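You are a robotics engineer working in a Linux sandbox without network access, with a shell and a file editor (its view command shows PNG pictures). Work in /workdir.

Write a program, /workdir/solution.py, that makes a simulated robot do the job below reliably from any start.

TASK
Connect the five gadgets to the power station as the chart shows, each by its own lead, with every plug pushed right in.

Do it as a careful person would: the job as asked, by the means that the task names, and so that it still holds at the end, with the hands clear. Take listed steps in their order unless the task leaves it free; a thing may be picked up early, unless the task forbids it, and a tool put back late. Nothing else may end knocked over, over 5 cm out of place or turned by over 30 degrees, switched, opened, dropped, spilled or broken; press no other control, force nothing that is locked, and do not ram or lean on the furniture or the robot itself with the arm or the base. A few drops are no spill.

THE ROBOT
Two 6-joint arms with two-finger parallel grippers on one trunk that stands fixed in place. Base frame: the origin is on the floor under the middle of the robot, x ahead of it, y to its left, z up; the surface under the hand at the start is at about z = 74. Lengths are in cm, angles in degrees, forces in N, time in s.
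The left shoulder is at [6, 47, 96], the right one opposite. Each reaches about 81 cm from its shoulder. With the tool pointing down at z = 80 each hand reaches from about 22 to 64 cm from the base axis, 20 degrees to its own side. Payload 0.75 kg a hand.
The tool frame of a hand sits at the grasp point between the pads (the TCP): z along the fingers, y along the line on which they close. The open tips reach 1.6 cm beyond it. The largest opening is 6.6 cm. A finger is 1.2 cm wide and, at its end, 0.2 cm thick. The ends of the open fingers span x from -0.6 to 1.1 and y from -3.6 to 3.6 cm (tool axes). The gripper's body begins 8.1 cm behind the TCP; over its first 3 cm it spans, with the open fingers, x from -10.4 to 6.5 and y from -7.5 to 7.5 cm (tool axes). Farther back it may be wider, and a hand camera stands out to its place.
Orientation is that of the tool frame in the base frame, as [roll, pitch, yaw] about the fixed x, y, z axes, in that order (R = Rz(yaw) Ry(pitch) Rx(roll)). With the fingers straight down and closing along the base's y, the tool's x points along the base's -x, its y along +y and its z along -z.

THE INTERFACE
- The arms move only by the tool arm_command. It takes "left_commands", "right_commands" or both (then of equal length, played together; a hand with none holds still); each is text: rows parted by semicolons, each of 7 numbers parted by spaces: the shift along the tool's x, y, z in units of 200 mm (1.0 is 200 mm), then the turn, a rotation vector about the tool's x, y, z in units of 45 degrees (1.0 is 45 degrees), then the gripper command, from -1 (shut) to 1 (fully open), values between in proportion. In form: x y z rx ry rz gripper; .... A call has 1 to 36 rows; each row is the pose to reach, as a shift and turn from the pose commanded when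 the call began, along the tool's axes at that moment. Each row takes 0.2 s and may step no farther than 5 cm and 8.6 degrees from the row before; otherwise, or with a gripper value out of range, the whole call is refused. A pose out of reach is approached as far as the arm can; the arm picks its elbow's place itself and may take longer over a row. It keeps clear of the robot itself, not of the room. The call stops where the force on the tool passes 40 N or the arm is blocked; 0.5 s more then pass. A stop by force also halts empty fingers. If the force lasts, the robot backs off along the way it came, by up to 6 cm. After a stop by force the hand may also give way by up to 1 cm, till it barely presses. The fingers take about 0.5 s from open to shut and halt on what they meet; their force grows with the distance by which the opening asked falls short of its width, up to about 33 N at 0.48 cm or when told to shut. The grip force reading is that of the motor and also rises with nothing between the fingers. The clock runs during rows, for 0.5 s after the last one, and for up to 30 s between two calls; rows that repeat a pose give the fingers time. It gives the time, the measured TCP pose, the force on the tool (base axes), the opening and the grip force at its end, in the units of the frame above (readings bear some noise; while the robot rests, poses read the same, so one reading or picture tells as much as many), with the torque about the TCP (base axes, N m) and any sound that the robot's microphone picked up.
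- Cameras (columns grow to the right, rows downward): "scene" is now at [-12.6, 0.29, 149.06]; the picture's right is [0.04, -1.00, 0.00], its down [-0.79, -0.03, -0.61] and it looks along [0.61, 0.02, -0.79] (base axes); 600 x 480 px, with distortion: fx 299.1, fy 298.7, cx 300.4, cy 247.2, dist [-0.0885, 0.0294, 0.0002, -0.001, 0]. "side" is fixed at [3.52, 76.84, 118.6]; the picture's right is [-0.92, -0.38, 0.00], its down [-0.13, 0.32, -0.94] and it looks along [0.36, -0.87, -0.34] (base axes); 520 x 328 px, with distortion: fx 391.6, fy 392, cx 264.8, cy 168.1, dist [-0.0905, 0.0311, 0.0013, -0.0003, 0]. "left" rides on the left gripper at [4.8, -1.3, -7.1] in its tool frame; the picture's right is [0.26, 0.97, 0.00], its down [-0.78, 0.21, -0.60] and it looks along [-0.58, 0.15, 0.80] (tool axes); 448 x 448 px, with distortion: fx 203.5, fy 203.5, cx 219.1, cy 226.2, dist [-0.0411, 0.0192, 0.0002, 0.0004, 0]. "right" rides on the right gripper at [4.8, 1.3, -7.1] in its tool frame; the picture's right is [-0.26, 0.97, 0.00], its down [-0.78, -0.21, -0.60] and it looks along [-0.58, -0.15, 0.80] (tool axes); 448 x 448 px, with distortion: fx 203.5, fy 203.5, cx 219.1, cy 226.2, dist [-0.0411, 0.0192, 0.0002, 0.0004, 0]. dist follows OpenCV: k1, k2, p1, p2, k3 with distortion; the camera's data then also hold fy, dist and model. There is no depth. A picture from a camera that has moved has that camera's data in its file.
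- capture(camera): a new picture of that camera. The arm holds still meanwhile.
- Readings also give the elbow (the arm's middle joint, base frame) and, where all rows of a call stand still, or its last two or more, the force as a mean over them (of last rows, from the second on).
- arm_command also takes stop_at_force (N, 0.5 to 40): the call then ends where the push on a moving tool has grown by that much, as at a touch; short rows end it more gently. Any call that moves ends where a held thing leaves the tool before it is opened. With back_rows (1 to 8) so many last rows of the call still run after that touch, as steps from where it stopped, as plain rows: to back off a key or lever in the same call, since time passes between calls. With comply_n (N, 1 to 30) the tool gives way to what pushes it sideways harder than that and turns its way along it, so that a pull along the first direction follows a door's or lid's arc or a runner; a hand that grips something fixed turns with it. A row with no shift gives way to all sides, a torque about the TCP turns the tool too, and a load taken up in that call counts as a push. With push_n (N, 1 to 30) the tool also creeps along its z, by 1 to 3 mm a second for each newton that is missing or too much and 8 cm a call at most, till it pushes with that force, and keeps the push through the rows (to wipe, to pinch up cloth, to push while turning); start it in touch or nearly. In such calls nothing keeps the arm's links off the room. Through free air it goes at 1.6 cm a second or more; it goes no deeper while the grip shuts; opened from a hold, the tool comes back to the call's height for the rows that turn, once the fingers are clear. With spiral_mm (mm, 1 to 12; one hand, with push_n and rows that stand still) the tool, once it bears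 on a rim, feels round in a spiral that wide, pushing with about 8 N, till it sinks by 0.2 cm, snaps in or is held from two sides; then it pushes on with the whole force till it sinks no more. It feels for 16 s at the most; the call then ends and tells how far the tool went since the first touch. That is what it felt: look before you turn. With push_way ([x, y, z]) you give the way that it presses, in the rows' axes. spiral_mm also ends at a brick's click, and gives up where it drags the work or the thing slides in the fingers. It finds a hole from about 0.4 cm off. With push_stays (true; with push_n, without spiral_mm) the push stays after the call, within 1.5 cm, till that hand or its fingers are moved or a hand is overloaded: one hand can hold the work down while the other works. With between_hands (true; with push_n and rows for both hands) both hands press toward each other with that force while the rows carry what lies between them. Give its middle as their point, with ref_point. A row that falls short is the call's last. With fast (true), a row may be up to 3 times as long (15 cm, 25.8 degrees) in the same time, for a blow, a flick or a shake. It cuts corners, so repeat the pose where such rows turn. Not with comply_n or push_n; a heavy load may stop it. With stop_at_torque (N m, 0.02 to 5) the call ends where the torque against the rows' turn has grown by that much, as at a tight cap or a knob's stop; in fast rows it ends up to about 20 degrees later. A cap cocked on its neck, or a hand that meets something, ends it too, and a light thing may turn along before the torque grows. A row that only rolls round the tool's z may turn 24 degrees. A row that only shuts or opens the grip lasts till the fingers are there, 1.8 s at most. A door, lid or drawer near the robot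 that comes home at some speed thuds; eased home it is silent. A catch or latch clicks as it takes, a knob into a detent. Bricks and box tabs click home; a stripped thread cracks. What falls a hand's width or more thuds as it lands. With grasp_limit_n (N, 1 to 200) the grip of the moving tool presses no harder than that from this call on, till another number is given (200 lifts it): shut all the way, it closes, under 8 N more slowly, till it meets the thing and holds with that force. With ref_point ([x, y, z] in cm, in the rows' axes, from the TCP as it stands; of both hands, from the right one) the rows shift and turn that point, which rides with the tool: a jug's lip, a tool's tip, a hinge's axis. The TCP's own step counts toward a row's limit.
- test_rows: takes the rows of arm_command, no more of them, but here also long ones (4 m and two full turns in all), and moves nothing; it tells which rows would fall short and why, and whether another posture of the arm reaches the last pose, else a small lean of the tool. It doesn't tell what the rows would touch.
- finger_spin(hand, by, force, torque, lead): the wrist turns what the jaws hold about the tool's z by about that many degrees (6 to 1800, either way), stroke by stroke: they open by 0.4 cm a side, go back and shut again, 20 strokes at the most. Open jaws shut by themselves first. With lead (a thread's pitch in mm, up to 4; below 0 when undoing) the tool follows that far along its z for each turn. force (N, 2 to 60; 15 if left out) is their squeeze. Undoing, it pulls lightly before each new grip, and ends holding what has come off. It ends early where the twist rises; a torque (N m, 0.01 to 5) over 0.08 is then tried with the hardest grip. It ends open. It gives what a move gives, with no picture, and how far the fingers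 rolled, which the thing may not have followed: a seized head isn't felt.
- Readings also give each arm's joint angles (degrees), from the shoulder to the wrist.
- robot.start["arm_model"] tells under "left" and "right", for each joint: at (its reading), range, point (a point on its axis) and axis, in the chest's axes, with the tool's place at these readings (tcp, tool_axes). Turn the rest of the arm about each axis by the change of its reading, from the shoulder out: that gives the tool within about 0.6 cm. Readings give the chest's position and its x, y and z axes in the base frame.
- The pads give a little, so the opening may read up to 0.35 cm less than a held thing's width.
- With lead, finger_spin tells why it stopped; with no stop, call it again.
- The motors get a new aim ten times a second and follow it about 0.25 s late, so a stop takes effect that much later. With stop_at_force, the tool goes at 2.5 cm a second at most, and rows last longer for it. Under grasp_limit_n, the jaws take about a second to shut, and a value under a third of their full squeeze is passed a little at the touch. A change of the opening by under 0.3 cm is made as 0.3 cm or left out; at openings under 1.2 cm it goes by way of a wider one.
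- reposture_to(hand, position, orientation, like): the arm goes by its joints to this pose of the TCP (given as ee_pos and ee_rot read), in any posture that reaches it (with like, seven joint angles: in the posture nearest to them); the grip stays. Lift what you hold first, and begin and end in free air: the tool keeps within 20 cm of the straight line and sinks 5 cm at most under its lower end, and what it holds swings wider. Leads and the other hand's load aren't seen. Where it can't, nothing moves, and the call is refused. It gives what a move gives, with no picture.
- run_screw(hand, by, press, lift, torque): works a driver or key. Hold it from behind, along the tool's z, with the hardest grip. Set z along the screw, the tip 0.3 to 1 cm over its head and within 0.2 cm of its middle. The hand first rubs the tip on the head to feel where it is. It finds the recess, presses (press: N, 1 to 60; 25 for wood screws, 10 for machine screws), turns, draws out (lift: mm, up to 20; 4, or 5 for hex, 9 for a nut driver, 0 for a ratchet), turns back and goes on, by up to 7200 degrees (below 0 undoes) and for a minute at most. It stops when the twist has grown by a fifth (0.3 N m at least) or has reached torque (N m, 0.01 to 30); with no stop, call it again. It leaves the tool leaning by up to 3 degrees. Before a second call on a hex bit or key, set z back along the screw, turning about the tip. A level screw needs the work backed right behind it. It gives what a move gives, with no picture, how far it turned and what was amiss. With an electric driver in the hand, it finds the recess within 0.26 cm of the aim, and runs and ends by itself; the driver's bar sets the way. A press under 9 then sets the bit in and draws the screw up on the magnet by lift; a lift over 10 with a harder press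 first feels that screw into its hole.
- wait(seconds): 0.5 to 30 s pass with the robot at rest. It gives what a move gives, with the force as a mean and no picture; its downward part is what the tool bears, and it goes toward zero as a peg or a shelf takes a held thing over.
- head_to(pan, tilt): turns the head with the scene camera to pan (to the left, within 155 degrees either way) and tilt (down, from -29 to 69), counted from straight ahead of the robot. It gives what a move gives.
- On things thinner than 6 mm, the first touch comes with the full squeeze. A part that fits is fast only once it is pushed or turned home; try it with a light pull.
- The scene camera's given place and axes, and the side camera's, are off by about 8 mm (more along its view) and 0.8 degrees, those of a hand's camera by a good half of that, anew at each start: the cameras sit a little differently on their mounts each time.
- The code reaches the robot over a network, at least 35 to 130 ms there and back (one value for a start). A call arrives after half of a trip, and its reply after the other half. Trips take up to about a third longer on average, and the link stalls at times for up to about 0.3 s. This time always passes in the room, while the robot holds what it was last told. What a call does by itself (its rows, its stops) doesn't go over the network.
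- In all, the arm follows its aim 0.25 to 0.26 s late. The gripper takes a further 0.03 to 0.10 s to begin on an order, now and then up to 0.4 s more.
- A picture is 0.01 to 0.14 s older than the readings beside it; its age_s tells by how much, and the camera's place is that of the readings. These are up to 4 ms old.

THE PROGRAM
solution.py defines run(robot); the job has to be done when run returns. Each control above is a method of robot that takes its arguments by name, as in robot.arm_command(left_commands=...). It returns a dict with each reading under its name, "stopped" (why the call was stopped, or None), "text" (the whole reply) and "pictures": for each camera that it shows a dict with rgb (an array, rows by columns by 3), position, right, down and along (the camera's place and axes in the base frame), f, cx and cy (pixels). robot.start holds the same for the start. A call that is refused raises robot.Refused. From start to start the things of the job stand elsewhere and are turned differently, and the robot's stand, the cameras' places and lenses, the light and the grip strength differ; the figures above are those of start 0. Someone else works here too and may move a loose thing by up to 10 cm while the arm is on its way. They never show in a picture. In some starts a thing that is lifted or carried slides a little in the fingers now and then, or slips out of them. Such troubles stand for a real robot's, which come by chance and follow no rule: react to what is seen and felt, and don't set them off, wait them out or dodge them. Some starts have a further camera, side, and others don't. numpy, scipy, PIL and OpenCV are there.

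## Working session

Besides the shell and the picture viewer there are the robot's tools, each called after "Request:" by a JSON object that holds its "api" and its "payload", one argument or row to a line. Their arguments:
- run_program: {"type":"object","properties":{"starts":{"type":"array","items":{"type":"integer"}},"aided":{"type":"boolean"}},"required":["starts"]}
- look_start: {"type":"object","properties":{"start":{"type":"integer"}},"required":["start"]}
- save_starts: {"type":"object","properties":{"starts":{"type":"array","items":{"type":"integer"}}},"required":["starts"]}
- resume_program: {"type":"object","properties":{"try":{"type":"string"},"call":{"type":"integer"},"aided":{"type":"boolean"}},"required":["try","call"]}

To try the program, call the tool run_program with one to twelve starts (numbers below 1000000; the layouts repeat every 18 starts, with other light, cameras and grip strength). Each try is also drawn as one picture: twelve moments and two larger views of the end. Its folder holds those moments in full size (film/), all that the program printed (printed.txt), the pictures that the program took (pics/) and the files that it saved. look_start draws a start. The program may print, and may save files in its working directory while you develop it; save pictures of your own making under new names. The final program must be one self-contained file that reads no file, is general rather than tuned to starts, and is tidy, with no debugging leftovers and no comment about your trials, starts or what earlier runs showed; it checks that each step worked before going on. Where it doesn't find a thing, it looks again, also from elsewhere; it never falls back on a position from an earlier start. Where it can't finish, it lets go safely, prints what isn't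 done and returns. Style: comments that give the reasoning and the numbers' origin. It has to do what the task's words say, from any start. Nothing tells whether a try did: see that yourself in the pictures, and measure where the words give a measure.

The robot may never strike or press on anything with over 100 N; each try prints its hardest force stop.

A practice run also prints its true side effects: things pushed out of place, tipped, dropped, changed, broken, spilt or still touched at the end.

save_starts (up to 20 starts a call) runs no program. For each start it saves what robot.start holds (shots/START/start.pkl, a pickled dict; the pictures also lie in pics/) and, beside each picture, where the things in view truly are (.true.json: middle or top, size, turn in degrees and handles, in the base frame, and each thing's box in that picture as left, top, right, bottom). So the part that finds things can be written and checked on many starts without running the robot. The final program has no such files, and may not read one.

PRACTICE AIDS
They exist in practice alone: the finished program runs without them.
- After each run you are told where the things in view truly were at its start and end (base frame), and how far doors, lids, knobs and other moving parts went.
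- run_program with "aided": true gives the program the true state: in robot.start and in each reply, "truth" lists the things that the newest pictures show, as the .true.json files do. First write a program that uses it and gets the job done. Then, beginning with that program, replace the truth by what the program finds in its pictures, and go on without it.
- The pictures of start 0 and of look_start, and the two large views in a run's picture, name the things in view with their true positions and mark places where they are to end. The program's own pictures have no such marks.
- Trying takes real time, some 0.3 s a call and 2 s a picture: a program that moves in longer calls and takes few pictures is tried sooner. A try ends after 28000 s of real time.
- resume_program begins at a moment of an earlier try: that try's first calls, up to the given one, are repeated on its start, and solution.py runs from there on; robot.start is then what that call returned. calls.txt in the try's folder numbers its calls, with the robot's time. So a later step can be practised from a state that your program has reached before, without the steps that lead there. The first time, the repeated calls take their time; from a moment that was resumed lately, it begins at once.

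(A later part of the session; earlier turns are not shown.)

```bash
cd /workdir && cat src/e_plugs.py src/f_plug.py
```

```text
# ------------------------------------------------------------- finding plugs

# (log R/G, log B/G) of each lead less that of the board's wood. Taken against the wood,
# these hardly change with the light or a camera's colour cast.
HUES = {'red': (0.87, 0.27), 'yellow': (-0.01, -0.9), 'purple': (0.16, 1.08),
        'black': (-0.2, 0.39), 'white': (-0.2, 0.39)}


def ramp(value, zero, one):
    return np.clip((value - zero) / (one - zero), 0, 1)


def on_board(points, margin=0.0):
    return np.all(np.abs(points[..., :2]) < np.array(BOARD_HALF) - margin, -1)


class Colours:
    """How much each pixel of a view looks like each lead, from 0 to 1."""

    def __init__(self, view, kit):
        self.view = view
        height, width = view.hidden.shape
        uv = np.stack(np.meshgrid(np.arange(width), np.arange(height)), -1).astype(np.float32)
        lens = np.array([[view.focal[0], 0, view.centre[0]], [0, view.focal[1], view.centre[1]],
                         [0, 0, 1]])
        xy = cv2.undistortPoints(uv.reshape(-1, 1, 2), lens, view.distortion).reshape(-1, 2)
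        rays, eye = np.c_[xy, np.ones(len(xy))] @ view.camera[:3, :3].T, view.camera[:3, 3]
        ground = eye + rays * (eye[2] / np.maximum(-rays[:, 2:], 1e-3))
        free = (on_board(ground, -14) & (ground[:, 0] < 13) & ~kit.hides(eye, ground, 0.4)
                & (view.hidden.ravel() == 0))
        self.ground, self.free = ground.reshape(height, width, 3), free.reshape(height, width)
        wood = self.free & on_board(self.ground, 0.3)
        log = np.log(cv2.GaussianBlur(view.rgb.astype(np.float32), (0, 0), 0.7) + 6)
        hue = log[..., ::2] - log[..., 1:2]
        self.hue = hue - (np.median(hue[wood], 0) if wood.sum() > 500 else (0.22, -0.4))
        # Black and white differ in brightness alone: against their surroundings, black is
        # about 1.1 darker in log G and white 0.35 brighter. The grey table has their hue.
        grey = np.clip(40 * log[..., 1], 0, 255).astype(np.uint8)
        window = 2 * int(np.clip(2.5 * view.focal[0] / eye[2], 8, 50)) + 1
        grey[~self.free] = np.median(grey[self.free]) if self.free.any() else 0
        self.lighter = log[..., 1] - cv2.medianBlur(grey, window) / 40
        self.wood, self.maps = wood, {}

    def of(self, colour):
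        if colour not in self.maps:
            hue = np.array(HUES[colour], np.float32)
            share = self.hue @ hue / (hue @ hue)
            aside = np.linalg.norm(self.hue - np.clip(share, -0.5, 2)[..., None] * hue, axis=-1)
            likeness = ramp(share, 0.2, 0.75)
            if colour == 'black':       # its sides mirror the wood, but are darker than shadows
                likeness = ramp(np.minimum(share, 1) - 0.8 * self.lighter, 0.6, 1.1)
                likeness *= ramp(self.lighter + 0.2 * ~self.wood, -0.2, -0.45)
            elif colour == 'white':
                likeness *= ramp(self.lighter - 0.45 * ~self.wood, -0.4, -0.2)
                # Where purple blurs into wood, the mixture is grey too.
                likeness *= ramp(cv2.dilate(self.hue[..., 1], np.ones((5, 5))), 0.7, 0.55)
            likeness *= ramp(aside / np.maximum(share, 1), 0.32, 0.16)
            self.maps[colour] = (likeness * self.free).astype(np.float32)
        return self.maps[colour]

    def from_above(self, image, middle, half, per_cm, height=0.5):
        """The image laid onto a level plane, and the place of each of its cells."""
        steps = np.arange(-half, half + 1e-6, 1 / per_cm)
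        cells = np.stack(np.meshgrid(middle[0] + steps, middle[1] + steps, [height],
                                     indexing='ij'), -1)[:, :, 0]
        ahead = apply(inv(self.view.camera), cells)[..., 2] > 2
        uv = self.view.pixels(cells)
        return sample(image, uv) * (ahead & self.view.shows(uv)), cells

    def cords(self, colours):
        """Like of, for several leads. Hard shadows can be as dark as black, but keep the wood's hue."""
        return np.max([self.of(colour) for colour in colours], 0) * (np.abs(self.hue).max(2) > 0.15)


def lying(kind, x, y, yaw, on_edge=False):
    width, height, _ = PLUGS[kind][0]
    return pose(about(Z, yaw) @ about(X, 90 * on_edge), (x, y, (width if on_edge else height) / 2))


def likeness(colours, colour, kind, T, shifts=np.zeros((1, 3))):
    """How well a plug at T, shifted by each of shifts, matches: colour inside, none outside."""
    view, image = colours.view, colours.of(colour)
    eye = apply(inv(T), view.camera[:3, 3])
    edges = placed(plug_edges(kind, colour, eye, False), T)
    gap = max(0.13, 1.1 * norm(eye) / view.focal[0])        # just over a pixel
    cord = apply(T, np.outer([-1.6, -2.0, -2.4, -2.8], X))
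    core = apply(T, np.outer([-0.8, -0.3, 0.3, 0.8], X))

    def mean(points):
        return sample(image, view.pixels(points + shifts[:, None])).mean(1)

    border = mean(edges[:, :3] + gap * edges[:, 6:9]) - mean(edges[:, :3] - gap * edges[:, 6:9])
    return 0.7 * border + 0.15 * mean(cord) + 0.15 * mean(core)


class Sighting:
    def __init__(self, kind, found, score):
        self.kind, self.pose, self.score = kind, found, score


def lying_spread(T, shift, yaw):
    """A plug lies flat, give or take a cord under it."""
    return spread((shift, shift, 0.06), (4, 2, yaw), axes=about(Z, heading(T)))


def sight(colours, colour, kind, on_edge, T):
    """Fits a plug that lies about at T, and scores it from 0 to 1."""
    view = colours.view
    reach = max(0.25 * view.focal[0] / norm((T - view.camera)[:3, 3]), 2)
    found = view.fit(lambda eye: plug_edges(kind, colour, eye), T, lying_spread(T, 0.3, 10),
                     (reach, 2, 2))
    score = 0.7 * likeness(colours, colour, kind, found.pose)[0] + 0.3 * found.share
    # Plugs are rarely on edge; shadows on the grey table can pass for black or white.
    score -= 0.05 * on_edge + 0.2 * (colour in ('black', 'white') and not on_board(T[:3, 3]))
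    return Sighting(kind, found.pose, score)


def spot_plugs(colours, colour, kinds, middle, half):
    """For each thick patch of the colour within half of middle, what it may be, best first."""
    view, per_cm = colours.view, 10
    above, cells = colours.from_above(colours.of(colour), middle, half, per_cm)
    patch = (cv2.GaussianBlur(above, (0, 0), 1) > 0.45).astype(np.uint8)
    thickness = cv2.GaussianBlur(cv2.distanceTransform(patch, cv2.DIST_L2, 5), (0, 0), 2) / per_cm
    # What is much thicker than a plug is the table, the floor or the robot's trunk.
    thickness *= cv2.distanceTransform((thickness < 1.3).astype(np.uint8), cv2.DIST_L2, 5) > 3 * per_cm
    thickness *= thickness > 0.28       # a cord is 0.175 to either side, a plug at least 0.4
    thickness += (thickness > 0) & on_board(cells)      # these are tried first
    patches = []
    for _ in range(6):
        k = np.unravel_index(np.argmax(thickness), thickness.shape)
        if not thickness[k]:
            break
        place = cells[k]
        thickness[np.linalg.norm(cells - place, axis=-1) < 1.4] = 0
        grid = np.arange(-1, 1.01, 0.167)
        shifts = np.array(list(itertools.product(grid, grid, [0])))
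        turned = [(likeness(colours, colour, kinds[0], lying(kinds[0], *place[:2], yaw), shifts)
                   .max(), yaw) for yaw in range(-180, 180, 15)]
        sightings = []
        for kind, on_edge in itertools.product(kinds, (False, True)):
            if on_edge and kind == 'barrel':
                continue
            tried = []
            for _, yaw in sorted(turned, reverse=True)[:4]:
                T = lying(kind, *place[:2], yaw, on_edge)
                scores = likeness(colours, colour, kind, T, shifts)
                tried.append((scores.max(), at(*shifts[np.argmax(scores)]) @ T))
            T = max(tried, key=lambda t: t[0])[1]
            ways = [sight(colours, colour, kind, on_edge, pose(about(Z, back) @ T[:3, :3], T[:3, 3]))
                    for back in (0, 180)]
            sightings.append(max(ways, key=lambda s: s.score))
        patches.append(sorted(sightings, key=lambda s: -s.score))
    patches.sort(key=lambda p: -p[0].score)
    return [p for k, p in enumerate(patches)
            if all(norm(p[0].pose[:3, 3] - q[0].pose[:3, 3]) > 1 for q in patches[:k])]




def match(plugs, patches, least, doubt):
    """Pairs a lead's plugs with patches: each plug with its sighting, if it has one.

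    The kinds look much alike, so a sighting may score by doubt less than its patch's best.
    One that is 10 cm or more from the plug's last place loses as much. Only the score above
    least counts, so that two poor pairs do not outweigh a good one.
    """
    best = [[next(s for s in patch if s.kind == plug.kind) for patch in patches] for plug in plugs]
    gain = np.zeros((len(plugs), len(patches)))
    for i, k in np.ndindex(*gain.shape):
        seen, last = best[i][k], plugs[i].pose
        far = 0 if last is None else min(norm((seen.pose - last)[:2, 3]) / 10, 1)
        if seen.score > max(least + far * doubt / 2, patches[k][0].score - doubt):
            gain[i, k] = max(seen.score - least - far * doubt, 0.01)
    return [(plugs[i], best[i][k]) for i, k in zip(*linear_sum_assignment(-gain)) if gain[i, k]]



def room_map(view, kit, per_cm=4):
    """A function that tells how far places on the board are from cords, plugs and edges.

    From the head a cord is one pixel wide and too pale for its hue to tell, so anything counts
    that stands out from its surroundings by more than the wood's grain does.
    """
    around = np.log(cv2.medianBlur(np.ascontiguousarray(view.rgb), 7).astype(np.float32) + 20)
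    change = view.log - cv2.GaussianBlur(around, (0, 0), 0.7)
    marks = np.linalg.norm(change - 0.82 * change.mean(2, keepdims=True), axis=2)
    xs, ys = (np.arange(-half, half, 1 / per_cm) for half in BOARD_HALF)
    cells = np.stack(np.meshgrid(xs, ys, [0.3], indexing='ij'), -1)[:, :, 0]
    uv = view.pixels(cells)
    busy = ((sample(marks, uv) > 0.045) & on_board(cells, 2)) | ~view.shows(uv)
    busy |= kit.hides(view.camera[:3, 3], cells.reshape(-1, 3), 0).reshape(busy.shape)
    room = cv2.distanceTransform((~busy).astype(np.uint8), cv2.DIST_L2, 5) / per_cm
    return lambda points: sample(room, (points[..., ::-1] + BOARD_HALF[::-1]) * per_cm)


# ----------------------------------------------------------- plugs and cords

# Points along a plug and the first of its cord, which other cords have to keep off.
SPINE = np.array([-2.4, -1.2, 0, 1.2, 2.2])
EASY_SPAN = 34              # ends of a cord that lie farther apart than this pull at each other
WIDE_LOOP = 15              # a narrower loop of cord rolls a flat plug onto its edge (see loop_width)
LOOP_MARGIN = 2.5           # by how much a cord's true course may differ from cord_course
FINGER_PLAY = 0.6           # between an open finger and a plug: four times the arm's scatter


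class Plug:
    def __init__(self, colour, housing, port=3):
        self.colour, self.kind, self.housing, self.port = colour, housing.kind, housing, port
        self.name = f'{colour} {"wide" if self.kind == "wide" else "small"} plug'
        (self.width, self.height, _), self.nose, self.held_gap = PLUGS[self.kind]
        self.tip = (BODY_LENGTH / 2 + self.nose[0]) * X
        self.finger_room = (0.9, self.width / 2 + FINGER_PLAY + 0.4)    # half length and width
        self.pose = None        # where it was last seen
        self.state = 'loose'    # or 'in' once it has snapped, then 'checked' or 'doubtful'
        self.mate = None        # the lead's other end
        self.setbacks = self.carried = self.set_aside = self.dragged = self.tipped = 0
        self.pushed_again = self.askew = 0
        self.side = None        # see side_of
        self.wound_up = False   # its cord has to be spread out before it will lie flat
        self.laid = []          # the places to which it has been carried
        self.tried = []         # the arm and the place of each time that it was to be taken

    @property
    def socket(self):
        return self.housing.pose @ at(*self.housing.mouth(self.port))

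    @property
    def home(self):
        return self.socket @ at(-BODY_LENGTH / 2, 0, 0)

    @property
    def place(self):
        """Its pose for planning, whether or not it has been found."""
        return self.home if self.pose is None else self.pose

    def edges(self, with_nose=True):
        return lambda eye: plug_edges(self.kind, self.colour, eye, with_nose)

    def socket_edges(self, eye):
        """Its housing's edges in its socket's frame."""
        mouth = self.housing.mouth(self.port)
        return placed(self.housing.edges(eye + mouth), at(*-mouth))

    def hide_in(self, view, place, margin=2):
        """Masks the plug at that place, with the first of its cord."""
        relative = inv(view.camera) @ place
        for middle, size in ((0 * X, (BODY_LENGTH, self.width, self.height)),
                             (self.tip - self.nose[0] / 2 * X, self.nose[:3]),
                             (-2 * X, (1.6, 0.6, 0.6))):
            corners = apply(relative, box_corners(middle, size))
            if corners[:, 2].min() > 1:
                view.hide(corners, margin)


def tail(place):
    return apply(place, -(BODY_LENGTH / 2 + SLEEVE_LENGTH) * X)[:2]


def cord_course(a, b, length=CORD_LENGTH):
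    """Roughly where a cord comes to lie between plugs at poses a and b.

    It is stiff enough to spread into a parabola that bulges towards the robot, by 20 cm at most.
    """
    a, b = tail(a), tail(b)
    t = np.linspace(0, 1, 60)[:, None]
    for depth in np.arange(20, 0, -0.5):
        course = a + (b - a) * t - 4 * depth * t * (1 - t) * (1, 0)
        if np.linalg.norm(np.diff(course, axis=0), axis=1).sum() < length:
            break
    return course


def outside(course, points):
    """How far points lie outside the loop that a cord forms with the housings; inside is < 0."""
    loop = np.vstack([(20, course[0, 1]), course, (20, course[-1, 1])]).astype(np.float32)
    cells, index = np.unique(np.round(4 * np.array(points)[:, :2]) / 4, axis=0, return_inverse=True)
    inside = np.array([cv2.pointPolygonTest(loop, tuple(map(float, p)), True) for p in cells])
    return -inside[index.ravel()]


def loop(plug):
    """The course of the plug's cord once both its ends are in."""
    return cord_course(plug.home, plug.mate.home)


def under(course, plug, loose):
    """The loose plugs of other leads that the plug's cord would cover or come close to on that
    course. One that has been set aside already is not moved again for a near thing."""
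    return [p for p in loose if p.colour != plug.colour
            and outside(course, [p.pose[:2, 3]])[0] < LOOP_MARGIN - 1.3 * p.set_aside]


def shut_in(plug, loose):
    """Those under the plug's loop that belong outside it."""
    return [p for p in under(loop(plug), plug, loose) if outside(loop(plug), [tail(p.home)])[0] > 0]


def long_way(plug):
    """How far an end of its lead has yet to go, if that is more than the cord's length, else 0."""
    way = max(abs(p.place[1, 3] - p.home[1, 3]) for p in (plug, plug.mate))
    return way * (way > CORD_LENGTH)


def lead_order(waiting):
    """A plug of each lead, in the order in which to finish the leads.

    A plug that is carried out of another lead's loop hooks that cord and pulls it out of its
    socket. So a loop's place is cleared first, and the lead goes first that needs the least of it.
    A lead with a long way to go comes last: its cord would sweep up any plug that lies about.
    """
    order, lying_about = [], waiting
    while waiting:
        first = min(waiting, key=lambda p: (long_way(p), len(shut_in(p, lying_about)),
                                            p.mate.state == 'loose', -p.carried))
        cleared = under(loop(first), first, lying_about)
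        waiting = [p for p in waiting if p.colour != first.colour]
        lying_about = [p for p in lying_about if p in waiting and p not in cleared]
        order.append(first)
    return order


def side_of(plug):
    """1 if it lay to the left of its mate before either was moved, else -1."""
    return plug.side or (1 if plug.pose[1, 3] > plug.mate.place[1, 3] else -1)


def winding(plug):
    """Its heading, counted the way it has swung, which is away from its mate."""
    return side_of(plug) * ((side_of(plug) * heading(plug.pose) + 120) % 360 - 120)


def loop_width(plug, footings):
    """How far its mate's tail is from its axis if it lies so; below 0 the cord crosses itself."""
    (dx, dy), yaw = (footings[..., :2] - tail(plug.mate.place)).T, np.radians(footings[..., 3])
    return (dy * np.cos(yaw) - dx * np.sin(yaw)) * side_of(plug)


def lead_on(plug):
    """How far its socket is on its own side of its mate; below 0 the ends have to change sides."""
    return (plug.socket[1, 3] - plug.mate.place[1, 3]) * side_of(plug)


def span(plug):
    return norm(tail(plug.home) - tail(plug.mate.place))


def can_go_in_early(plug, loose):
    """Whether it can go to its socket without dragging its mate or laying its cord on a plug."""
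    course = cord_course(plug.home, plug.mate.place)
    covers = any(np.linalg.norm(course - p.pose[:2, 3], axis=1).min() < LOOP_MARGIN
                 for p in loose if p.colour != plug.colour)
    return lead_on(plug) > 0 and span(plug) < EASY_SPAN and not long_way(plug) and not covers


def cords_near(colours, plug):
    """Points at which cords show within 6 cm of a lying plug, in that plug's frame."""
    view, per_cm = colours.view, 5
    hidden = view.hidden.copy()
    maps = []       # a tight mask shows other cords even where they touch the plug
    for leads, margin in ((set(LEADS) - {plug.colour}, 1), ([plug.colour], 4)):
        plug.hide_in(view, plug.pose, margin)
        maps.append(colours.from_above(colours.cords(leads), plug.pose[:2, 3], 6, per_cm))
    (others, cells), (own, _) = maps
    view.hidden = hidden
    local = apply(inv(level(plug.pose)), cells)[..., :2]
    own *= np.abs(local[..., 1]) > -0.6 - 0.6 * local[..., 0]    # not the cord that leaves it
    marks = np.maximum(others, own) > 0.5
    # The plug's own shadow can pass for black, but only in specks under 2 cm long.
    _, labels, boxes, _ = cv2.connectedComponentsWithStats(cv2.dilate(np.uint8(marks), None))
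    return local[marks & (np.hypot(boxes[:, 2] - 2, boxes[:, 3] - 2) > 2 * per_cm)[labels]]


def clearance(cords, middle, half):
    """How far the cords keep outside a rectangle in the plug's frame; below 0 they enter it."""
    return np.max(np.abs(cords - middle) - half, axis=1).min(initial=2.0)


def level(place, height=0.0):
    return pose(about(Z, heading(place)), (*place[:2, 3], height))
```

```bash
cd /workdir && cat src/i_grip.py src/j_insert.py
```

```text
    # -- taking and leaving a plug

    def travel(self, arm, target, **how):
        """Up, across and down, keeping short of the housings."""
        self.other(arm).park()
        arm.rise()
        way = [arm.raised(T) for T in ([target] if arm.parked else [arm.tool(), target])]
        if len(way) == 2 and abs(way[0][1, 3] - way[1][1, 3]) > 4:
            way[1:1] = [at(min(2 - T[0, 3], 0), 0, 0) @ T for T in way]
        yaws = [np.degrees(np.arctan2(-T[0, 1], T[1, 1])) for T in (arm.tool(), target)]
        if abs(yaws[0] - yaws[1]) > 150:        # the last joint must turn by way of its middle
            middle = len(way) // 2
            way.insert(middle, arm.within_reach(pose(hand_axes(0, np.mean(yaws)), way[middle][:3, 3])))
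        arm.move(*way, target, **how)

    def hover(self, grasp, plug):
        """Looks at the plug from just above it. Returns the cords that lie near it."""
        before = plug.pose
        self.travel(grasp.arm, grasp.pose(plug.pose, 4.5), opening=FULL_OPENING)
        colours = self.spot(self.look(grasp.arm), plug, plug.pose[:2, 3], 3)
        change = inv(level(before)) @ level(plug.pose)
        if not colours or norm(change[:2, 3]) > 1.5 or abs(heading(change)) > 25:
            raise Setback(f'the {plug.name} no longer lies as it did')
        return cords_near(colours, plug)

    def straddle(self, grasp, plug, along=-GRIP_BEHIND, low=0.2):
        """Lowers the open fingers round the plug, to about low over the board."""
        arm = grasp.arm
        arm.move(grasp.pose(plug.pose, 3, along), opening=plug.width + 2 * FINGER_PLAY)
        arm.nudge(grasp.pose(plug.pose, 2, along))
        view = arm.look()
        found = view.fit(plug.edges(), plug.pose, lying_spread(plug.pose, 0.15, 3))
        self.note('low', found.agreeing, found.visible, step_to(plug.pose, found.pose) * (1, 1, 1, 57, 57, 57), view=view, plug=plug)
        if found.share < 0.25:
            raise Setback(f'the {plug.name} no longer lies as it did')
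        plug.pose = found.pose
        for height in (1.3, low + 0.4, low, low, low - 0.1):
            arm.nudge(grasp.pose(plug.pose, height, along))
            if arm.toe_height() < low + 0.1:
                break

    def grip(self, grasp, plug):
        """Takes the plug by its sides, level and with its underside even with the fingertips.

        A picture can tell neither its pitch nor its height well enough, and its cord may
        hold it tilted. So it is first held lightly, and pressed flat as the fingers slide down.
        Returns how it sits in the fingers: 'flat', 'askew' or 'on edge'.
        """
        arm = grasp.arm
        self.straddle(grasp, plug)
        above = arm.toe_height()  #D
        arm.set_opening(0, grasp_limit_n=3)
        light = arm.gap  #D
        if arm.gap > plug.width + 0.07:
            # Its cord has rolled it, and the pads hold it across two corners. From higher up
            # they meet only the upper one, and push the plug flat.
            arm.set_opening(plug.width + 2 * FINGER_PLAY)
            arm.move(grasp.pose(plug.pose, 6))      # the way down takes up the shoulder's slack
            self.straddle(grasp, plug, low=0.6)
            arm.set_opening(0, grasp_limit_n=3)
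            self.note('regrip', plug.name, light, arm.gap, arm.toe_height())
        if arm.gap < plug.height - 0.2:         # the pads read 0.1 cm less than they hold
            raise Setback(f'the fingers missed the {plug.name}')
        floor = arm.touch_down()
        # A cord that is pinched with the plug shows far more in the light grip than in the hard.
        excess = arm.gap - plug.width
        if excess > 0.25:
            raise Setback(f'the fingers close on more than the {plug.name}')
        arm.set_opening(0, grasp_limit_n=200)
        self.note('grip', above, floor, arm.toe_height(), light, arm.gap)
        tool = arm.tool()
        middle = apply(tool, apply(inv(tool), plug.pose[:3, 3]) * (1, 0, 1))
        across = -tool[:3, 1] if grasp.backwards else tool[:3, 1]
        ahead = unit(np.cross(across, Z))
        lies = pose(np.c_[ahead, across, np.cross(ahead, across)],
                    (*middle[:2], floor + plug.height / 2))
        if not plug.height - 0.2 < arm.gap < plug.width + 0.1:
            raise Setback(f'the fingers closed to {arm.gap:.2f} cm on the {plug.name}')
        arm.plug, arm.held = plug, inv(tool) @ lies
        plug.side, plug.mate.side = side_of(plug), -side_of(plug)
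        if abs(arm.gap - plug.held_gap) < 0.08 and excess < 0.1:
            return 'flat'
        return 'on edge' if plug.kind != 'barrel' and arm.gap < plug.height + 0.05 else 'askew'

    def tip_over(self, grasp, plug):
        """Lets go of a plug with the hand rolled by 40 degrees; it topples from 32 on.

        This is done well short of the housings, and the other way if its cord turns it back.
        """
        arm, (x, y, _) = grasp.arm, plug.pose[:3, 3]
        place = pose(about(Z, np.clip(heading(plug.pose), -20, 20)), (min(x, -5), y, 0))
        lean = np.sign(place[:3, 1] @ arm.to_shoulder(place[:3, 3])) * (-1) ** plug.tipped
        plug.tipped += 1
        upright = Grasp(arm, min(grasp.tilt, 15), grasp.backwards).pose(place)
        axes = about(place[:3, 0], -40 * lean) @ upright[:3, :3]
        target = arm.within_reach(pose(axes, place[:3, 3] + 1.5 * Z - axes @ FINGERTIP))
        self.travel(arm, at(0, 0, 2) @ target, pace=2)
        arm.reach(target)
        plug.pose, arm.plug, arm.held = lying(plug.kind, *place[:2, 3], heading(place)), None, None
        arm.set_opening(2.4)
        arm.shift(by(*-5 * axes[:, 2]), pace=1)

    def drag(self, grasp, plug, cords):
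        """Draws a plug 3.5 cm away from the cords at it, by its freest part, be that the sleeve."""
        arm, start = grasp.arm, level(plug.pose)

        def gain(shift):
            target = grasp.pose(start @ at(*shift), 0.6)
            possible = (norm(arm.to_shoulder(apply(target, WRIST))) < LONGEST_REACH + 1
                        and self.kit.clear_of(target, 4) and on_board(apply(start, shift), 2.5))
            return 10 * possible + np.mean(
                [clearance(cords, share * shift[:2], (1.8, plug.width / 2)) for share in (.3, .6, 1)])

        shift = max((about(Z, a) @ (3.5 * X) for a in range(0, 360, 20)), key=gain)
        along = max((-2, -0.8, 0.5), key=lambda x: clearance(cords, (x, 0), plug.finger_room))
        self.note('drag', plug.name, along, shift)
        self.straddle(grasp, plug, along)
        arm.set_opening(0, grasp_limit_n=12)
        arm.shift(by(*start[:3, :3] @ shift + 0.4 * Z), pace=1)
        arm.set_opening(plug.width + 2 * FINGER_PLAY, grasp_limit_n=200)
        plug.pose = start @ at(*shift) @ inv(start) @ plug.pose

    def pick(self, grasp, plug):
        """A cord that got between the fingers would be carried off and pulled from its socket."""
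        plug.tried.append((grasp.arm.side, plug.pose[:2, 3]))
        cords = self.hover(grasp, plug)
        free = clearance(cords, (-GRIP_BEHIND, 0), plug.finger_room)
        self.note('cords', plug.name, free)
        if free < 0 and plug.dragged < 3:
            plug.dragged += 1
            self.drag(grasp, plug, cords)
            raise Setback(f'a cord lay against the {plug.name}')
        return self.grip(grasp, plug)

    def see_held(self, arm, view, along, with_nose=True):
        """Refines the held plug's place along the fingers, and makes sure it has not slid."""
        plug = arm.plug
        if abs(arm.gap - plug.held_gap) > 0.15:
            raise Setback(f'the {plug.name} slipped in the fingers')
        guess = view.tool @ arm.held
        arm.hide_fingers(view, [-arm.sign])     # the other finger is behind the plug
        rear = box_corners(np.array([-1.9, 0, -0.2]), (1.4, plug.width, plug.height - 0.4))
        view.hide(apply(inv(view.camera) @ guess, rear), 4, 0)
        model, axes = plug.edges(with_nose), guess[:3, :3]
        found = view.fit(model, guess, spread((along, 0.03, 0.01), (0.3, 0.3, 0.6), axes=axes))
        # The pads set it sideways better than the picture can tell.
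        arm.held = arm.held @ at(np.clip((inv(guess) @ found.pose)[0, 3], -0.2, 0.2), 0, 0)
        # Left free, the fit of a plug that sits well wanders by few pixels or gains few edges.
        free = view.search(model, found.pose, spread((0.4, 0.03, 0.3), (0.5, 8, 0.6), axes=axes),
                           2000, 3, (4, 3, 2))
        ends = [view.pixels(apply(f.pose, [plug.tip, -plug.tip])) for f in (found, free)]
        self.note('held', found.agreeing, free.agreeing, found.visible, np.abs(ends[0] - ends[1]).max(), step_to(guess, found.pose) * (1, 1, 1, 57, 57, 57), view=view, plug=plug, held=arm.held)
        slid = np.abs(ends[0] - ends[1]).max() > 7 and free.agreeing >= found.agreeing + 12
        # It is then taken anew. Should the picture keep objecting, every third grip is trusted.
        if slid and plug.setbacks % 3 < 2:
            raise Setback(f'the {plug.name} seems to have slid in the fingers')

    def put_down(self, arm, place):
        def tool_for(height):
            return level(place, height + arm.plug.height / 2) @ inv(arm.held)

        self.travel(arm, tool_for(2.5), pace=2)
        for height in (1, 0.15):
            arm.nudge(tool_for(height))
        self.release(arm)

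    def release(self, arm):
        plug = arm.plug
        plug.pose = arm.tool() @ arm.held
        arm.plug = arm.held = None
        arm.set_opening(plug.width + 1.3)
        arm.rise()

    # -- plugging in

    def see_socket(self, view, plug, socket, cov, far_off=False):
        """Improves a socket's pose and its covariance by a hand's picture."""
        self.hide_plugged(view)
        cov = cov + spread((0.025, 0.025, 0.005), 0.15, lever=socket[:3, 3] - view.camera[:3, 3])
        found = view.fit(plug.socket_edges, socket, cov)
        if far_off or found.share < 0.5:
            found = max(found, view.search(plug.socket_edges, socket, cov), key=lambda f: f.agreeing)
        self.note('socket', found.agreeing, found.visible, step_to(plug.socket, found.pose) * (1, 1, 1, 57, 57, 57), np.sqrt(np.diag(found.cov)[:3]), view=view, plug=plug, socket=found.pose)
        return found if found.share > 0.3 else Fit(socket, cov, 0, found.visible)

    def visit_socket(self, grasp, plug, short=3):
        """Holds the open hand so far short of the socket and finds it. Returns the picture too."""
        over = grasp.pose(plug.socket, plug.socket[2, 3] + 3, -short)
        self.travel(grasp.arm, over, opening=FULL_OPENING)
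        view = self.look(grasp.arm)
        for shift, yaw in ((0.22, 1), (1.5, 6)):
            cov = self.drift + spread((shift, shift, 0.22), (0.3, 0.3, yaw))
            found = self.see_socket(view, plug, plug.socket, cov, far_off=True)
            if found.share > 0.45:
                break
        if not found.agreeing:
            raise Setback(f'the {plug.housing.name} is not where it was')
        if norm(step_to(plug.socket, found.pose) * (1, 1, 0, 0, 0, 20)) > 0.6:
            plug.housing.pose = level(found.pose @ inv(plug.socket) @ plug.housing.pose)
            self.note('housing moved', plug.housing.name, plug.housing.pose[:2, 3], heading(plug.housing.pose))
        return view, found.pose

    def feel_socket(self, grasp, plug):
        """The socket's pose, with its height taken from touching the board in front of it.

        Looking down at 45 degrees, the camera can hardly tell lower from farther.
        """
        arm, (_, socket) = grasp.arm, self.visit_socket(grasp, plug)
        spots = [level(socket) @ at(x, y, 0) for y in (0, 1, -1, 2.5, -2.5) for x in (-2.5, -4, -6)]
        spot = spots[np.argmax(np.minimum(self.room(np.array(spots)[:, :2, 3]), 1.6))]
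        arm.move(grasp.pose(spot, 5, 0), grasp.pose(spot, 2.5, 0), opening=0.5)
        for height in (1.3, 0.5):
            arm.nudge(grasp.pose(spot, height, 0))
        height = arm.touch_down() + plug.socket[2, 3]
        self.note('floor', spot[:2, 3] - socket[:2, 3], height - plug.socket[2, 3], height - socket[2, 3])
        # If the two disagree by a cord's thickness, the fingers were on a cord.
        return level(socket, height if height < socket[2, 3] + 0.35 else socket[2, 3])

    @staticmethod
    def facing(arm, socket, short, up=0.0):
        """The tool's pose with the plug's tip so far short of a socket and above its axis."""
        return level(socket, socket[2, 3] + up) @ at(-short - arm.plug.tip[0], 0, 0) @ inv(arm.held)

    def approach(self, arm, socket):
        """Brings the plug up to the socket, looking at both. Returns the socket's pose."""
        plug, height = arm.plug, socket[2, 3]
        arm.move(self.facing(arm, socket, 6.5, 3), self.facing(arm, socket, 5.5, 1.2), pace=1.5)
        cov, fits = spread((0.15, 0.15, 0.03), (0.3, 0.3, 0.7)), []
        for short in (4.2, 2.8, 1.6):
            arm.reach(self.facing(arm, socket, short), 0.3)
            view = arm.look()
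            plug.hide_in(view, view.tool @ arm.held)
            fits.append(self.see_socket(view, plug, socket, cov))
            socket, cov = fits[-1].pose, fits[-1].cov
            self.see_held(arm, view, 0.02, short > 3)
            if len(fits) > 1 and all(f.visible > 15 and not f.agreeing for f in fits[-2:]):
                raise Setback(f'the {plug.housing.name} is not where it was')
        return level(socket, height)

    def line_up(self, arm, socket):
        """Brings the plug's tip to the socket's mouth, always moving forward, so that no joint
        has slack to take up when the push begins."""
        for short in (1.2, 0.9, 0.65, 0.4) + (0.15,) * 6:
            # Steps that go only part of the way sideways average out the motors' scatter.
            arm.nudge(self.facing(arm, socket, short), np.array([1, .7, .7, .7, .7, .7]))
            tip = apply(inv(socket) @ arm.tool() @ arm.held, arm.plug.tip)
            if short < 0.4 and np.all(np.abs(tip[1:]) < 0.08):
                break

    def push(self, arm, socket, hardest=33, begun=False):
        """Feeds the nose in with up to 8 N, then presses it home in ever harder pulses.

        Returns 'home', 'missed' (the nose is on the rim), 'stuck' (it is partly in) or
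        'wrenched' (the plug has turned in the fingers).
        """
        plug, snaps, way = arm.plug, self.snaps, socket[:3, 0]

        def tip():
            return apply(inv(socket) @ arm.tool() @ arm.held, plug.tip)

        def wrenched():
            return norm(tip()[1:]) > 0.4 or tip()[0] > plug.nose[0] + 1

        def lead(force):
            return arm.give(arm.held[:3, 3], force * way)

        def follow(command, gone):
            back_in_line = step_to(arm.tool(), self.facing(arm, socket, -tip()[0]))
            return arm.stepped(command, by(*gone * way) + 0.5 * back_in_line)

        depth = tip()[0] + 0.15
        arm.shift(by(*0.25 * way))
        pressing, steady = 0, arm.command
        for force in (2, 4, 6) + (8,) * 12:
            gone, depth = tip()[0] - depth, tip()[0]
            self.note('push', pressing, tip(), step_to(arm.tool(), self.facing(arm, socket, 0))[3:] * 57)
            if (force == pressing and gone < 0.2) or wrenched() or self.snaps > snaps:
                break
            steady = arm.stepped(follow(steady, max(gone, 0)), lead(force - pressing))
            pressing = force
            arm.send([steady], rest=3)
        first = depth
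        self.drift = self.drift + spread((0.2, 0.1, 0), (0, 0, 0.2))
        for force in range(15, hardest + 1, 3):
            # A nose that has found its socket goes on by 0.08 cm or more between 8 and 18 N.
            # One on the rim does not, and more force would only shove the board.
            missed = not begun and (first < EASY_DEPTH[plug.kind] - 0.5
                                     or (force > 18 and depth < first + 0.07))
            if self.snaps > snaps or missed or wrenched():
                break
            peak = arm.stepped(steady, lead(force - pressing))
            if not arm.send([peak] * 3 + [steady], pace=4.9, rest=1) and self.snaps == snaps:
                self.note('stop', force, tip())
                if tip()[0] < first - 0.3:      # after the force stop, the robot has backed off
                    return 'missed'
                arm.send([steady], pace=0.7)
            gone, depth = tip()[0] - depth, tip()[0]
            self.note('push', force, tip(), step_to(arm.tool(), self.facing(arm, socket, 0))[3:] * 57)
            steady = follow(steady, gone)
        result = 'wrenched' if wrenched() else 'missed' if missed or depth < 0.3 else 'stuck'
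        arm.send([arm.stepped(steady, -lead(pressing))], rest=2)
        result = 'home' if self.snaps > snaps else result
        self.note('result', plug.name, result, view=arm.look(), plug=plug, held=arm.held)
        return result

    def insert(self, arm, socket):
        plug = arm.plug
        arm.rise()
        self.see_held(arm, arm.look(), 0.2)
        self.travel(arm, self.facing(arm, socket, 6.5, 3), pace=2)
        # A nose that is a little low rides up into the socket; one that is high wedges.
        for aside, up in ((0, -0.06), (0, 0.08), (0, -0.2), (0.14, -0.06), (-0.14, -0.06)):
            socket = self.approach(arm, socket)
            aim = socket @ at(0, aside, up)
            self.line_up(arm, aim)
            self.note('aim', plug.name, aside, up, socket[:3, 3], arm.gap, view=(v := arm.look()), plug=plug, held=arm.held)
            result = self.push(arm, aim)
            if result == 'stuck':       # in a slack grip, the socket sets the plug straight
                arm.set_opening(0, grasp_limit_n=1)
                arm.set_opening(0, grasp_limit_n=200)
                result = self.push(arm, aim, begun=True)
            if result == 'home':
                plug.state, plug.setbacks = 'in', 0
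                return self.release(arm)
            for _ in range(3):
                arm.shift(by(*-0.55 * socket[:3, 0]))
            if result != 'missed':
                break
        raise Setback(f'the {plug.name} did not go into its socket')

    def inspect(self, plug):
        """Looks at a plug that should be in, and pushes it back if it has worked out a little."""
        grasp = self.easiest([self.strain_inserting(arm, plug) for arm in self.arms])
        for short in (3, 1.6):      # a doubtful look is repeated from more nearly above
            view, socket = self.visit_socket(grasp, plug, short)
            grasp.arm.place_view(view)
            home = socket @ at(-BODY_LENGTH / 2, 0, 0)
            play = spread((0.3, 0.03, 0.02), (1, 1, 7), lever=-1.5 * home[:3, 0], axes=home[:3, :3])
            found = view.search(plug.edges(False), home, play, 2000, 4, (4, 3, 2))
            out = -apply(inv(socket) @ found.pose, BODY_LENGTH / 2 * X)[0]
            self.note('inspect', plug.name, found.agreeing, found.visible, out, heading(inv(home) @ found.pose), view=view, plug=plug, socket=socket)
            # Over a third of the edges agree where there is a plug, under a fifth where there
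            # is none. The picture tells the depth to about 0.15 cm.
            if found.share > 0.3 and out < 0.2:
                plug.state = 'checked'
                return
        if found.share <= 0.3:
            plug.state, plug.pose = 'loose', None
        elif plug.pushed_again == 2:
            plug.state = 'doubtful'
        else:
            self.push_again(grasp, plug, socket, out)

    def push_again(self, grasp, plug, socket, out):
        """Grips in line with the socket, which sets a skewed plug straight, and presses."""
        arm, there = grasp.arm, socket @ at(-BODY_LENGTH / 2 - out, 0, 0)
        plug.pushed_again += 1
        self.note('push again', plug.name, out)
        underside = there[2, 3] - plug.height / 2
        # Half the room between two ports' plugs on either side.
        arm.move(grasp.pose(there, underside + 2.5), opening=plug.width + 2.1)
        for over in (1.3, 0.5, 0):
            arm.reach(grasp.pose(there, underside + over))
        arm.set_opening(0)
        arm.plug, arm.held = plug, inv(arm.tool()) @ there
        self.push(arm, socket, hardest=9 + 9 * plug.pushed_again, begun=True)
        self.release(arm)
```

```bash
cd /workdir && ls runs | tail -14 && for s in 10800 10807 10809 10810 10801; do echo == $s; grep -E "carry|direct|drag|Setback|housing moved" runs/047_start$s/log.txt | cut -c1-170 | head -32; done; cat tmp/simplan.py
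```

```text
047_start10802
047_start10803
047_start10806
047_start10807
047_start10808
047_start10809
047_start10810
047_start10812
047_start10814
047_start10816
o00
o02
o03
o13
== 10800
[58] carry purple small plug right 15 [  2. -20.   0.   0.] room 2.75 cost 4.58 
[84] carry black small plug left 15 [-5.  13.5  0.   0. ] room 2.5 cost 3.52 
[106] direct purple wide plug right 15 0.0
[158] direct red small plug right 15 0.0
[211] carry red wide plug right 15 [-2.  3.  0.  0.] room 6.46 cost 0.34 
[234] direct red wide plug left 15 0.0
[284] carry black small plug left 15 [ 1.  -0.5  0.   0. ] room 2.88 cost 2.02 
[306] direct black wide plug left 15 0.29
[358] direct black small plug right 15 0.0
[408] direct yellow wide plug left 15 0.0
[459] direct yellow small plug left 15 0.0
[509] carry white wide plug right 5 [-11. -27.   0.  15.] room 1.88 cost 7.71 
[531] direct purple small plug right 15 0.0
[540] drag purple small plug -2 [-0.61 -3.45  0.  ]
[549] Setback a cord lay against the purple small plug
[553] housing moved night light [  9.3  -25.37] 87.22
[555] direct purple small plug right 15 2.0
[564] drag purple small plug 0.5 [ 0.61 -3.45  0.  ]
[573] Setback a cord lay against the purple small plug
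[577] housing moved night light [  8.  -24.6] 109.09
[579] direct purple small plug right 15 0.0
[588] drag purple small plug 0.5 [-0.61 -3.45  0.  ]
[597] Setback a cord lay against the purple small plug
[603] direct purple small plug right 15 0.0
[656] carry white wide plug right 4 [  1.  -15.5   0.    0. ] room 2.92 cost 2.9 
[678] direct white wide plug right 15 0.0
[730] carry white small plug right 15 [-11.  -2.   0. -75.] room 2.96 cost 7.64 
[752] direct white small plug left 15 0.75
[815] Setback the night light is not where it was
[818] housing moved night light [  6.6  -27.95] 104.52
[820] housing moved night light [  5.81 -27.46] 103.09
[860] Setback the black small plug is not to be seen
== 10807
[58] carry purple small plug right 15 [  1. -20.   0.   0.] room 3.0 cost 4.42 
[85] carry black small plug left 15 [-4.  13.5  0.   0. ] room 2.5 cost 3.38 
[107] direct purple wide plug right 18 0.57
[159] direct red small plug right 15 0.0
[210] direct red wide plug left 25 1.55
[269] carry black small plug left 15 [ -8.  -8.   0. -15.] room 2.49 cost 3.37 
[322] direct black wide plug left 15 0.0
[400] direct black small plug right 15 0.0
[454] direct yellow wide plug left 15 0.0
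[508] direct yellow small plug left 15 0.0
[558] carry white wide plug right 6 [-12. -27.   0.   0.] room 2.5 cost 6.9 
[580] direct purple small plug right 15 0.0
[589] drag purple small plug 0.5 [ 1.75 -3.03  0.  ]
[598] Setback a cord lay against the purple small plug
[604] direct purple small plug right 15 0.0
[654] carry white wide plug right 5 [-10.   -7.5   0.  -15. ] room 2.63 cost 3.97 
[676] direct white wide plug left 15 0.11
[730] carry white small plug right 14 [-12.  -1.   0. -75.] room 3.85 cost 5.25 
[752] direct white small plug left 15 0.28
== 10809
[58] carry purple small plug right 15 [ -2. -20.   0.   0.] room 3.0 cost 4.48 
[84] carry black small plug left 15 [-4.  13.5  0.   0. ] room 2.32 cost 3.67 
[107] direct purple wide plug right 15 0.0
[159] direct red small plug right 15 0.0
[211] carry red wide plug right 15 [-4.   6.5  0.   0. ] room 6.25 cost 0.44 
[233] direct red wide plug left 15 0.0
[283] carry black small plug left 15 [-10.   6.   0.   0.] room 5.28 cost 2.48 
[305] carry black small plug right 15 [ 2.  -0.5  0.   0. ] room 2.97 cost 1.84 
[308] Setback the black small plug no longer lies as it did
[320] direct yellow wide plug left 18 0.82
[380] Setback the right arm was stopped on its way
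[392] direct yellow small plug left 15 0.0
[412] Setback the yellow small plug lay on edge
[426] Setback the right arm was stopped on its way
[461] Setback the black small plug is not to be seen
[473] Setback the right arm was stopped on its way
[485] Setback the right arm was stopped on its way
[497] Setback the right arm was stopped on its way
[534] Setback the black small plug is not to be seen
[546] carry yellow small plug left 15 [-11.   2.   0. -60.] room 2.21 cost 6.35 
[568] carry black wide plug left 15 [-10.  13.   0.  15.] room 2.68 cost 2.23 
[590] direct yellow small plug left 15 0.04
[599] drag yellow small plug 0.5 [ 3.29 -1.2   0.  ]
[608] Setback a cord lay against the yellow small plug
[614] direct yellow small plug left 15 3.32
[623] drag yellow small plug 0.5 [ 3.29 -1.2   0.  ]
[632] Setback a cord lay against the yellow small plug
[638] direct yellow small plug left 24 5.39
[687] direct black wide plug right 15 0.26
[743] direct black small plug right 15 0.0
[752] drag black small plug -2 [-3.29  1.2   0.  ]
[761] Setback a cord lay against the black small plug
== 10810
[58] carry purple small plug right 15 [ -2. -20.   0.   0.] room 3.0 cost 4.48 
[84] carry black small plug left 15 [-7.  13.5  0.   0. ] room 2.46 cost 3.95 
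[106] direct purple wide plug right 15 0.0
[159] direct red small plug right 15 0.0
[209] carry red wide plug right 15 [-6.   4.5  0.   0. ] room 6.01 cost 0.42 
[211] Setback the red wide plug no longer lies as it did
[216] direct red wide plug left 37 3.31
[271] carry black small plug left 15 [-9.   3.5  0.  15. ] room 3.3 cost 2.9 
[293] carry black small plug right 15 [ -8.   -7.5   0.  -30. ] room 2.56 cost 3.27 
[316] direct black wide plug left 15 0.07
[366] direct black small plug right 15 0.0
[417] direct yellow wide plug left 15 0.0
[468] direct yellow small plug left 15 0.0
[517] carry white wide plug right 15 [-11. -27.   0.  15.] room 1.93 cost 6.55 
[519] drag white wide plug 0.5 [-2.68 -2.25  0.  ]
[528] Setback a cord lay against the white wide plug
[534] carry white wide plug right 14 [-12. -28.   0.  15.] room 1.62 cost 7.93 
[556] direct purple small plug right 15 0.0
[606] direct white wide plug right 15 2.47
[658] carry white small plug right 15 [-12.  -1.   0. -75.] room 3.95 cost 4.97 
[680] direct white small plug left 15 0.27
== 10801
[58] carry black small plug left 15 [-13.   7.   0.   0.] room 3.0 cost 3.89 
[80] carry purple small plug left 15 [-15.   -6.5   0.    0. ] room 3.0 cost 5.49 
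[102] direct purple wide plug left 37 3.76
[155] direct red small plug right 21 1.08
[205] carry red wide plug right 15 [-9. -1.  0. 15.] room 3.43 cost 1.71 
[226] direct red wide plug left 15 0.0
[278] carry black small plug left 15 [ -8.   -8.5   0.  -15. ] room 3.18 cost 2.77 
[280] drag black small plug 0.5 [2.68 2.25 0.  ]
[289] Setback a cord lay against the black small plug
[295] carry black small plug left 15 [ -8.   -8.5   0.  -15. ] room 2.85 cost 2.87 
[317] direct black wide plug left 15 0.15
[369] direct black small plug right 15 0.0
[421] direct yellow wide plug left 15 0.0
[472] direct yellow small plug left 15 0.0
[521] carry white wide plug right 15 [-12. -27.   0.   0.] room 2.5 cost 5.7 
[544] direct purple small plug right 15 0.0
[596] carry white wide plug right 15 [-13.  -3.   0.   0.] room 5.54 cost 2.56 
[618] direct white wide plug left 26 1.82
[673] carry white small plug right 15 [-15. -13.   0. -60.] room 3.04 cost 3.04 
[695] direct white small plug left 15 0.0
# dry run of the planner on ideal states
from lab import *
class R: pass
def go(k):
    st=pickle.load(open(f'shots/{k}/start.pkl','rb')); r=R(); r.start=st; job=Job(r)
    import json; t=json.load(open(glob.glob(f'shots/{k}/pics/*scene*.true.json')[0])); t=t if isinstance(t,list) else t['things']
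    b=[x for x in t if x['name']=='purple wide plug'][0]; job.board=pose(about(Z,(b['yaw']+180)%180-90),(*np.subtract(b['centre'][:2],(.93,2.9)),74.9))
    H={h.name:h for h in job.kit.housings}
    for p,(c,g) in enumerate([('red','fan'),('yellow','speaker'),('black','night light'),('white','clock'),('purple','battery')]):
        a,b_=Plug(c,H['station'],p+1),Plug(c,H[g]); a.mate,b_.mate=b_,a; job.plugs+=[a,b_]
    for p in job.plugs: p.pose=at(0.93,[y for c,kd,y in HOME if c==p.colour and kd==p.kind][0],0.4)
    out=[]; cur={}
    def pick(g,plug): cur.update(p=plug,s=f'{plug.name[0]}{plug.name.split()[1][0]}{g.arm.side[0].upper()}{g.tilt}'+'b'*g.backwards); plug.side,plug.mate.side=side_of(plug),-side_of(plug); return 'flat'
    def put(arm,place):
        p=cur['p']; d=place[1,3]-p.mate.pose[1,3]; out.append(cur['s']+f'>{place[0,3]:.0f},{place[1,3]:.0f},{heading(place):.0f}')
        p.pose=pose(about(Z,0.75*heading(place)+35*side_of(p)),place[:3,3])
    job.feel_socket=lambda *a: None
    def ins(arm,s): p=cur['p']; p.pose=p.home; p.state='in'; out.append(cur['s'])
    job.pick,job.put_down,job.insert=pick,put,ins
    for _ in range(20):
        w=[p for p in job.plugs if p.state!='in']
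        if not w: break
        pts=np.vstack([np.vstack([cord_course(p.pose,p.mate.pose),apply(p.pose,np.outer(SPINE,X))[:,:2]]) for p in job.plugs])
        from scipy.spatial import cKDTree; tr=cKDTree(pts); job.room=lambda P: tr.query(P)[0]-0.4
        plug,act=job.next_step(w); act(plug)
    print(k,job.board[:2,3].round(0),*out)
for k in sys.argv[1:]: go(int(k))
```

```bash
cd /workdir && sed -n 1,80p src/b_things.py; cat tmp/lab.py | head -40; cat py
```

```text
# ---------------------------------------------------------------- the things
# All sizes were measured on the kit, by fitting its edges in many pictures at once.

# An edge is sought as a step in a weighted sum of log R, G, B that is larger inside the
# thing than around it. Weights that sum to about zero are blind to shadows.
LIGHT = np.ones(3) / 3
CONTRAST = {
    'blue': (-.7, 0, .7), 'orange': (.9, 0, -.7), 'green': (-1, 1, 0), 'pink': (.4, -1.1, .7),
    'grey': (-.9, 0, .7), 'dark': (-.6, -.2, .2), 'wood': (1, 0, -1), 'glass': (-.6, .1, .6),
    'yellow': (.5, .5, -1), 'black': (-.9, 0, .5), 'purple': (0, -.8, .8),
    'red': (.7, -.9, 0), 'white': (-.3, 0, .9)}

BOARD_HALF = (20.0, 37.0)
BOARD_THICKNESS = 0.9
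TABLE_Z = 74.0              # in the base frame, from the robot's description

# The housings stand in cradles that are open to the front: x and y of the middle of the
# front face, (depth, width, height), edge radius, colour, and the plug that they take.
HOUSINGS = {
    'station': (7.95, 3.0, (11.0, 21.0, 8.45), 0.49, 'dark', 'wide'),
    'speaker': (13.35, 30.55, (5.5, 9.0, 7.52), 0.75, 'blue', 'flat'),
    'clock': (14.35, 20.05, (4.5, 7.78, 7.52), 0.63, 'orange', 'flat'),
    'fan': (12.85, -12.95, (6.0, 6.63, 4.58), 0.69, 'green', 'barrel'),
    'night light': (12.25, -22.45, (6.6, 6.66, 4.69), 0.61, 'pink', 'barrel'),
    'battery': (8.85, -31.95, (10.0, 6.86, 4.08), 0.72, 'grey', 'flat')}
TOPS = {'fan': 10.2, 'night light': 9.2}    # with the head and the dome on them
PORT_PITCH, PORT_Z, SOCKET_Z = 3.8, 3.2, 2.2

LEADS = ('red', 'yellow', 'black', 'white', 'purple')
CORD_LENGTH = 37.5
# A plug's frame: origin in the middle of its body, x towards its nose, y across its width.
BODY_LENGTH, SLEEVE_LENGTH, SLEEVE_RADII = 2.6, 0.9, (0.32, 0.24)
# kind: body (width, height, edge radius), nose (length, width, height, edge radius),
# and the opening that the gripper reads when it holds the body.
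PLUGS = {
    'wide': ((1.7, 0.9, 0.3), (0.9, 1.2, 0.45, 0.03), 1.59),
    'flat': ((1.3, 0.8, 0.25), (0.7, 0.83, 0.26, 0.12), 1.19),
    'barrel': ((1.2, 1.2, 0.45), (1.0, 0.55, 0.55, 0.27), 1.08)}
EASY_DEPTH = {'wide': 0.35, 'flat': 0.43, 'barrel': 0.68}      # how far 8 N push a nose in

# One finger in the tool frame, y counted outward from its pad; triangulated from the hand's
# camera at several openings. First its outline as (from, to, inward, samples), then two
# convex hulls that cover it.
FINGER_EDGES = (((0.55, 0.22, 1.28), (1.32, 1.56, -2.2), (-1, -0.3, -0.3), 12),
                ((0.19, 0.17, 1.57), (-0.32, 0.15, 1.56), (0, 1, -1), 3),
                ((-0.66, 0.15, 1.28), (-2.41, 0.56, -4.85), (0, 1, 0), 16))
FINGER_HULLS = (
    np.array([[0.48, 0.15, 1.6], [-0.58, 0.05, 1.6], [0.48, 0, 1.6], [-2.5, 0.55, -5.2],
              [1.55, 1.9, -3.2], [1.9, 0.6, -5.2]]),
    np.array([[1.55, 1.9, -3.2], [1.7, 2.8, -3.6], [1.9, 3.4, -4.3], [2.0, 3.6, -5.2],
              [2.2, 4.6, -8.0], [1.9, 0.5, -5.2], [-2.5, 0.5, -5.2], [-2.5, 0.9, -8.1],
              [1.9, 0.8, -8.1]]))
# The face of the gripper's body that is nearest the fingers, from the robot's description.
PALM = np.array(list(itertools.product(np.linspace(-10.4, 6.5, 7), np.linspace(-7.5, 7.5, 7), [-8.1])))
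FINGERTIP = np.array([0, 0, 1.6])
# The corners with which an upright and a tilted finger meet the board, found by touching it.
TOES = np.array([[0, 0, 1.6], [0.9, 0, 1.3]])
WRIST = np.array([0, 0, -20.0])
TRUNK_SHADOW = 22           # the trunk hides the table from the head up to this x in the base frame
FULL_OPENING = 6.6


def line(a, b, inward, contrast, count):
    """Samples of an edge, one a row: point, direction, inward direction, contrast."""
    a, b = np.asarray(a, float), np.asarray(b, float)
    rest = np.r_[unit(b - a), inward, contrast]
    return np.c_[np.linspace(a, b, count), np.tile(rest, (count, 1))]


def rectangle(middle, u, v, contrast, count):
    """The edges of a flat rectangle with half sides u and v, short of its corners."""
    return np.vstack([line(middle + s * a - 0.6 * b, middle + s * a + 0.6 * b, -s * unit(a),
                           contrast, count) for a, b in ((u, v), (v, u)) for s in (1, -1)])


def outline(middle, size, radius, eye, contrast, spacing=0.45, most=7):
    """The silhouette of a box with rounded edges, as seen from eye."""
    core = np.maximum(np.asarray(size) / 2 - radius, 1e-3)
    edges = []
    for k, sa, sb in itertools.product(range(3), (1, -1), (1, -1)):
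#!/bin/sh
PYTHONPATH=$PYTHONPATH:/workdir exec python3 "$@"cat: tmp/lab.py: No such file or directory
```

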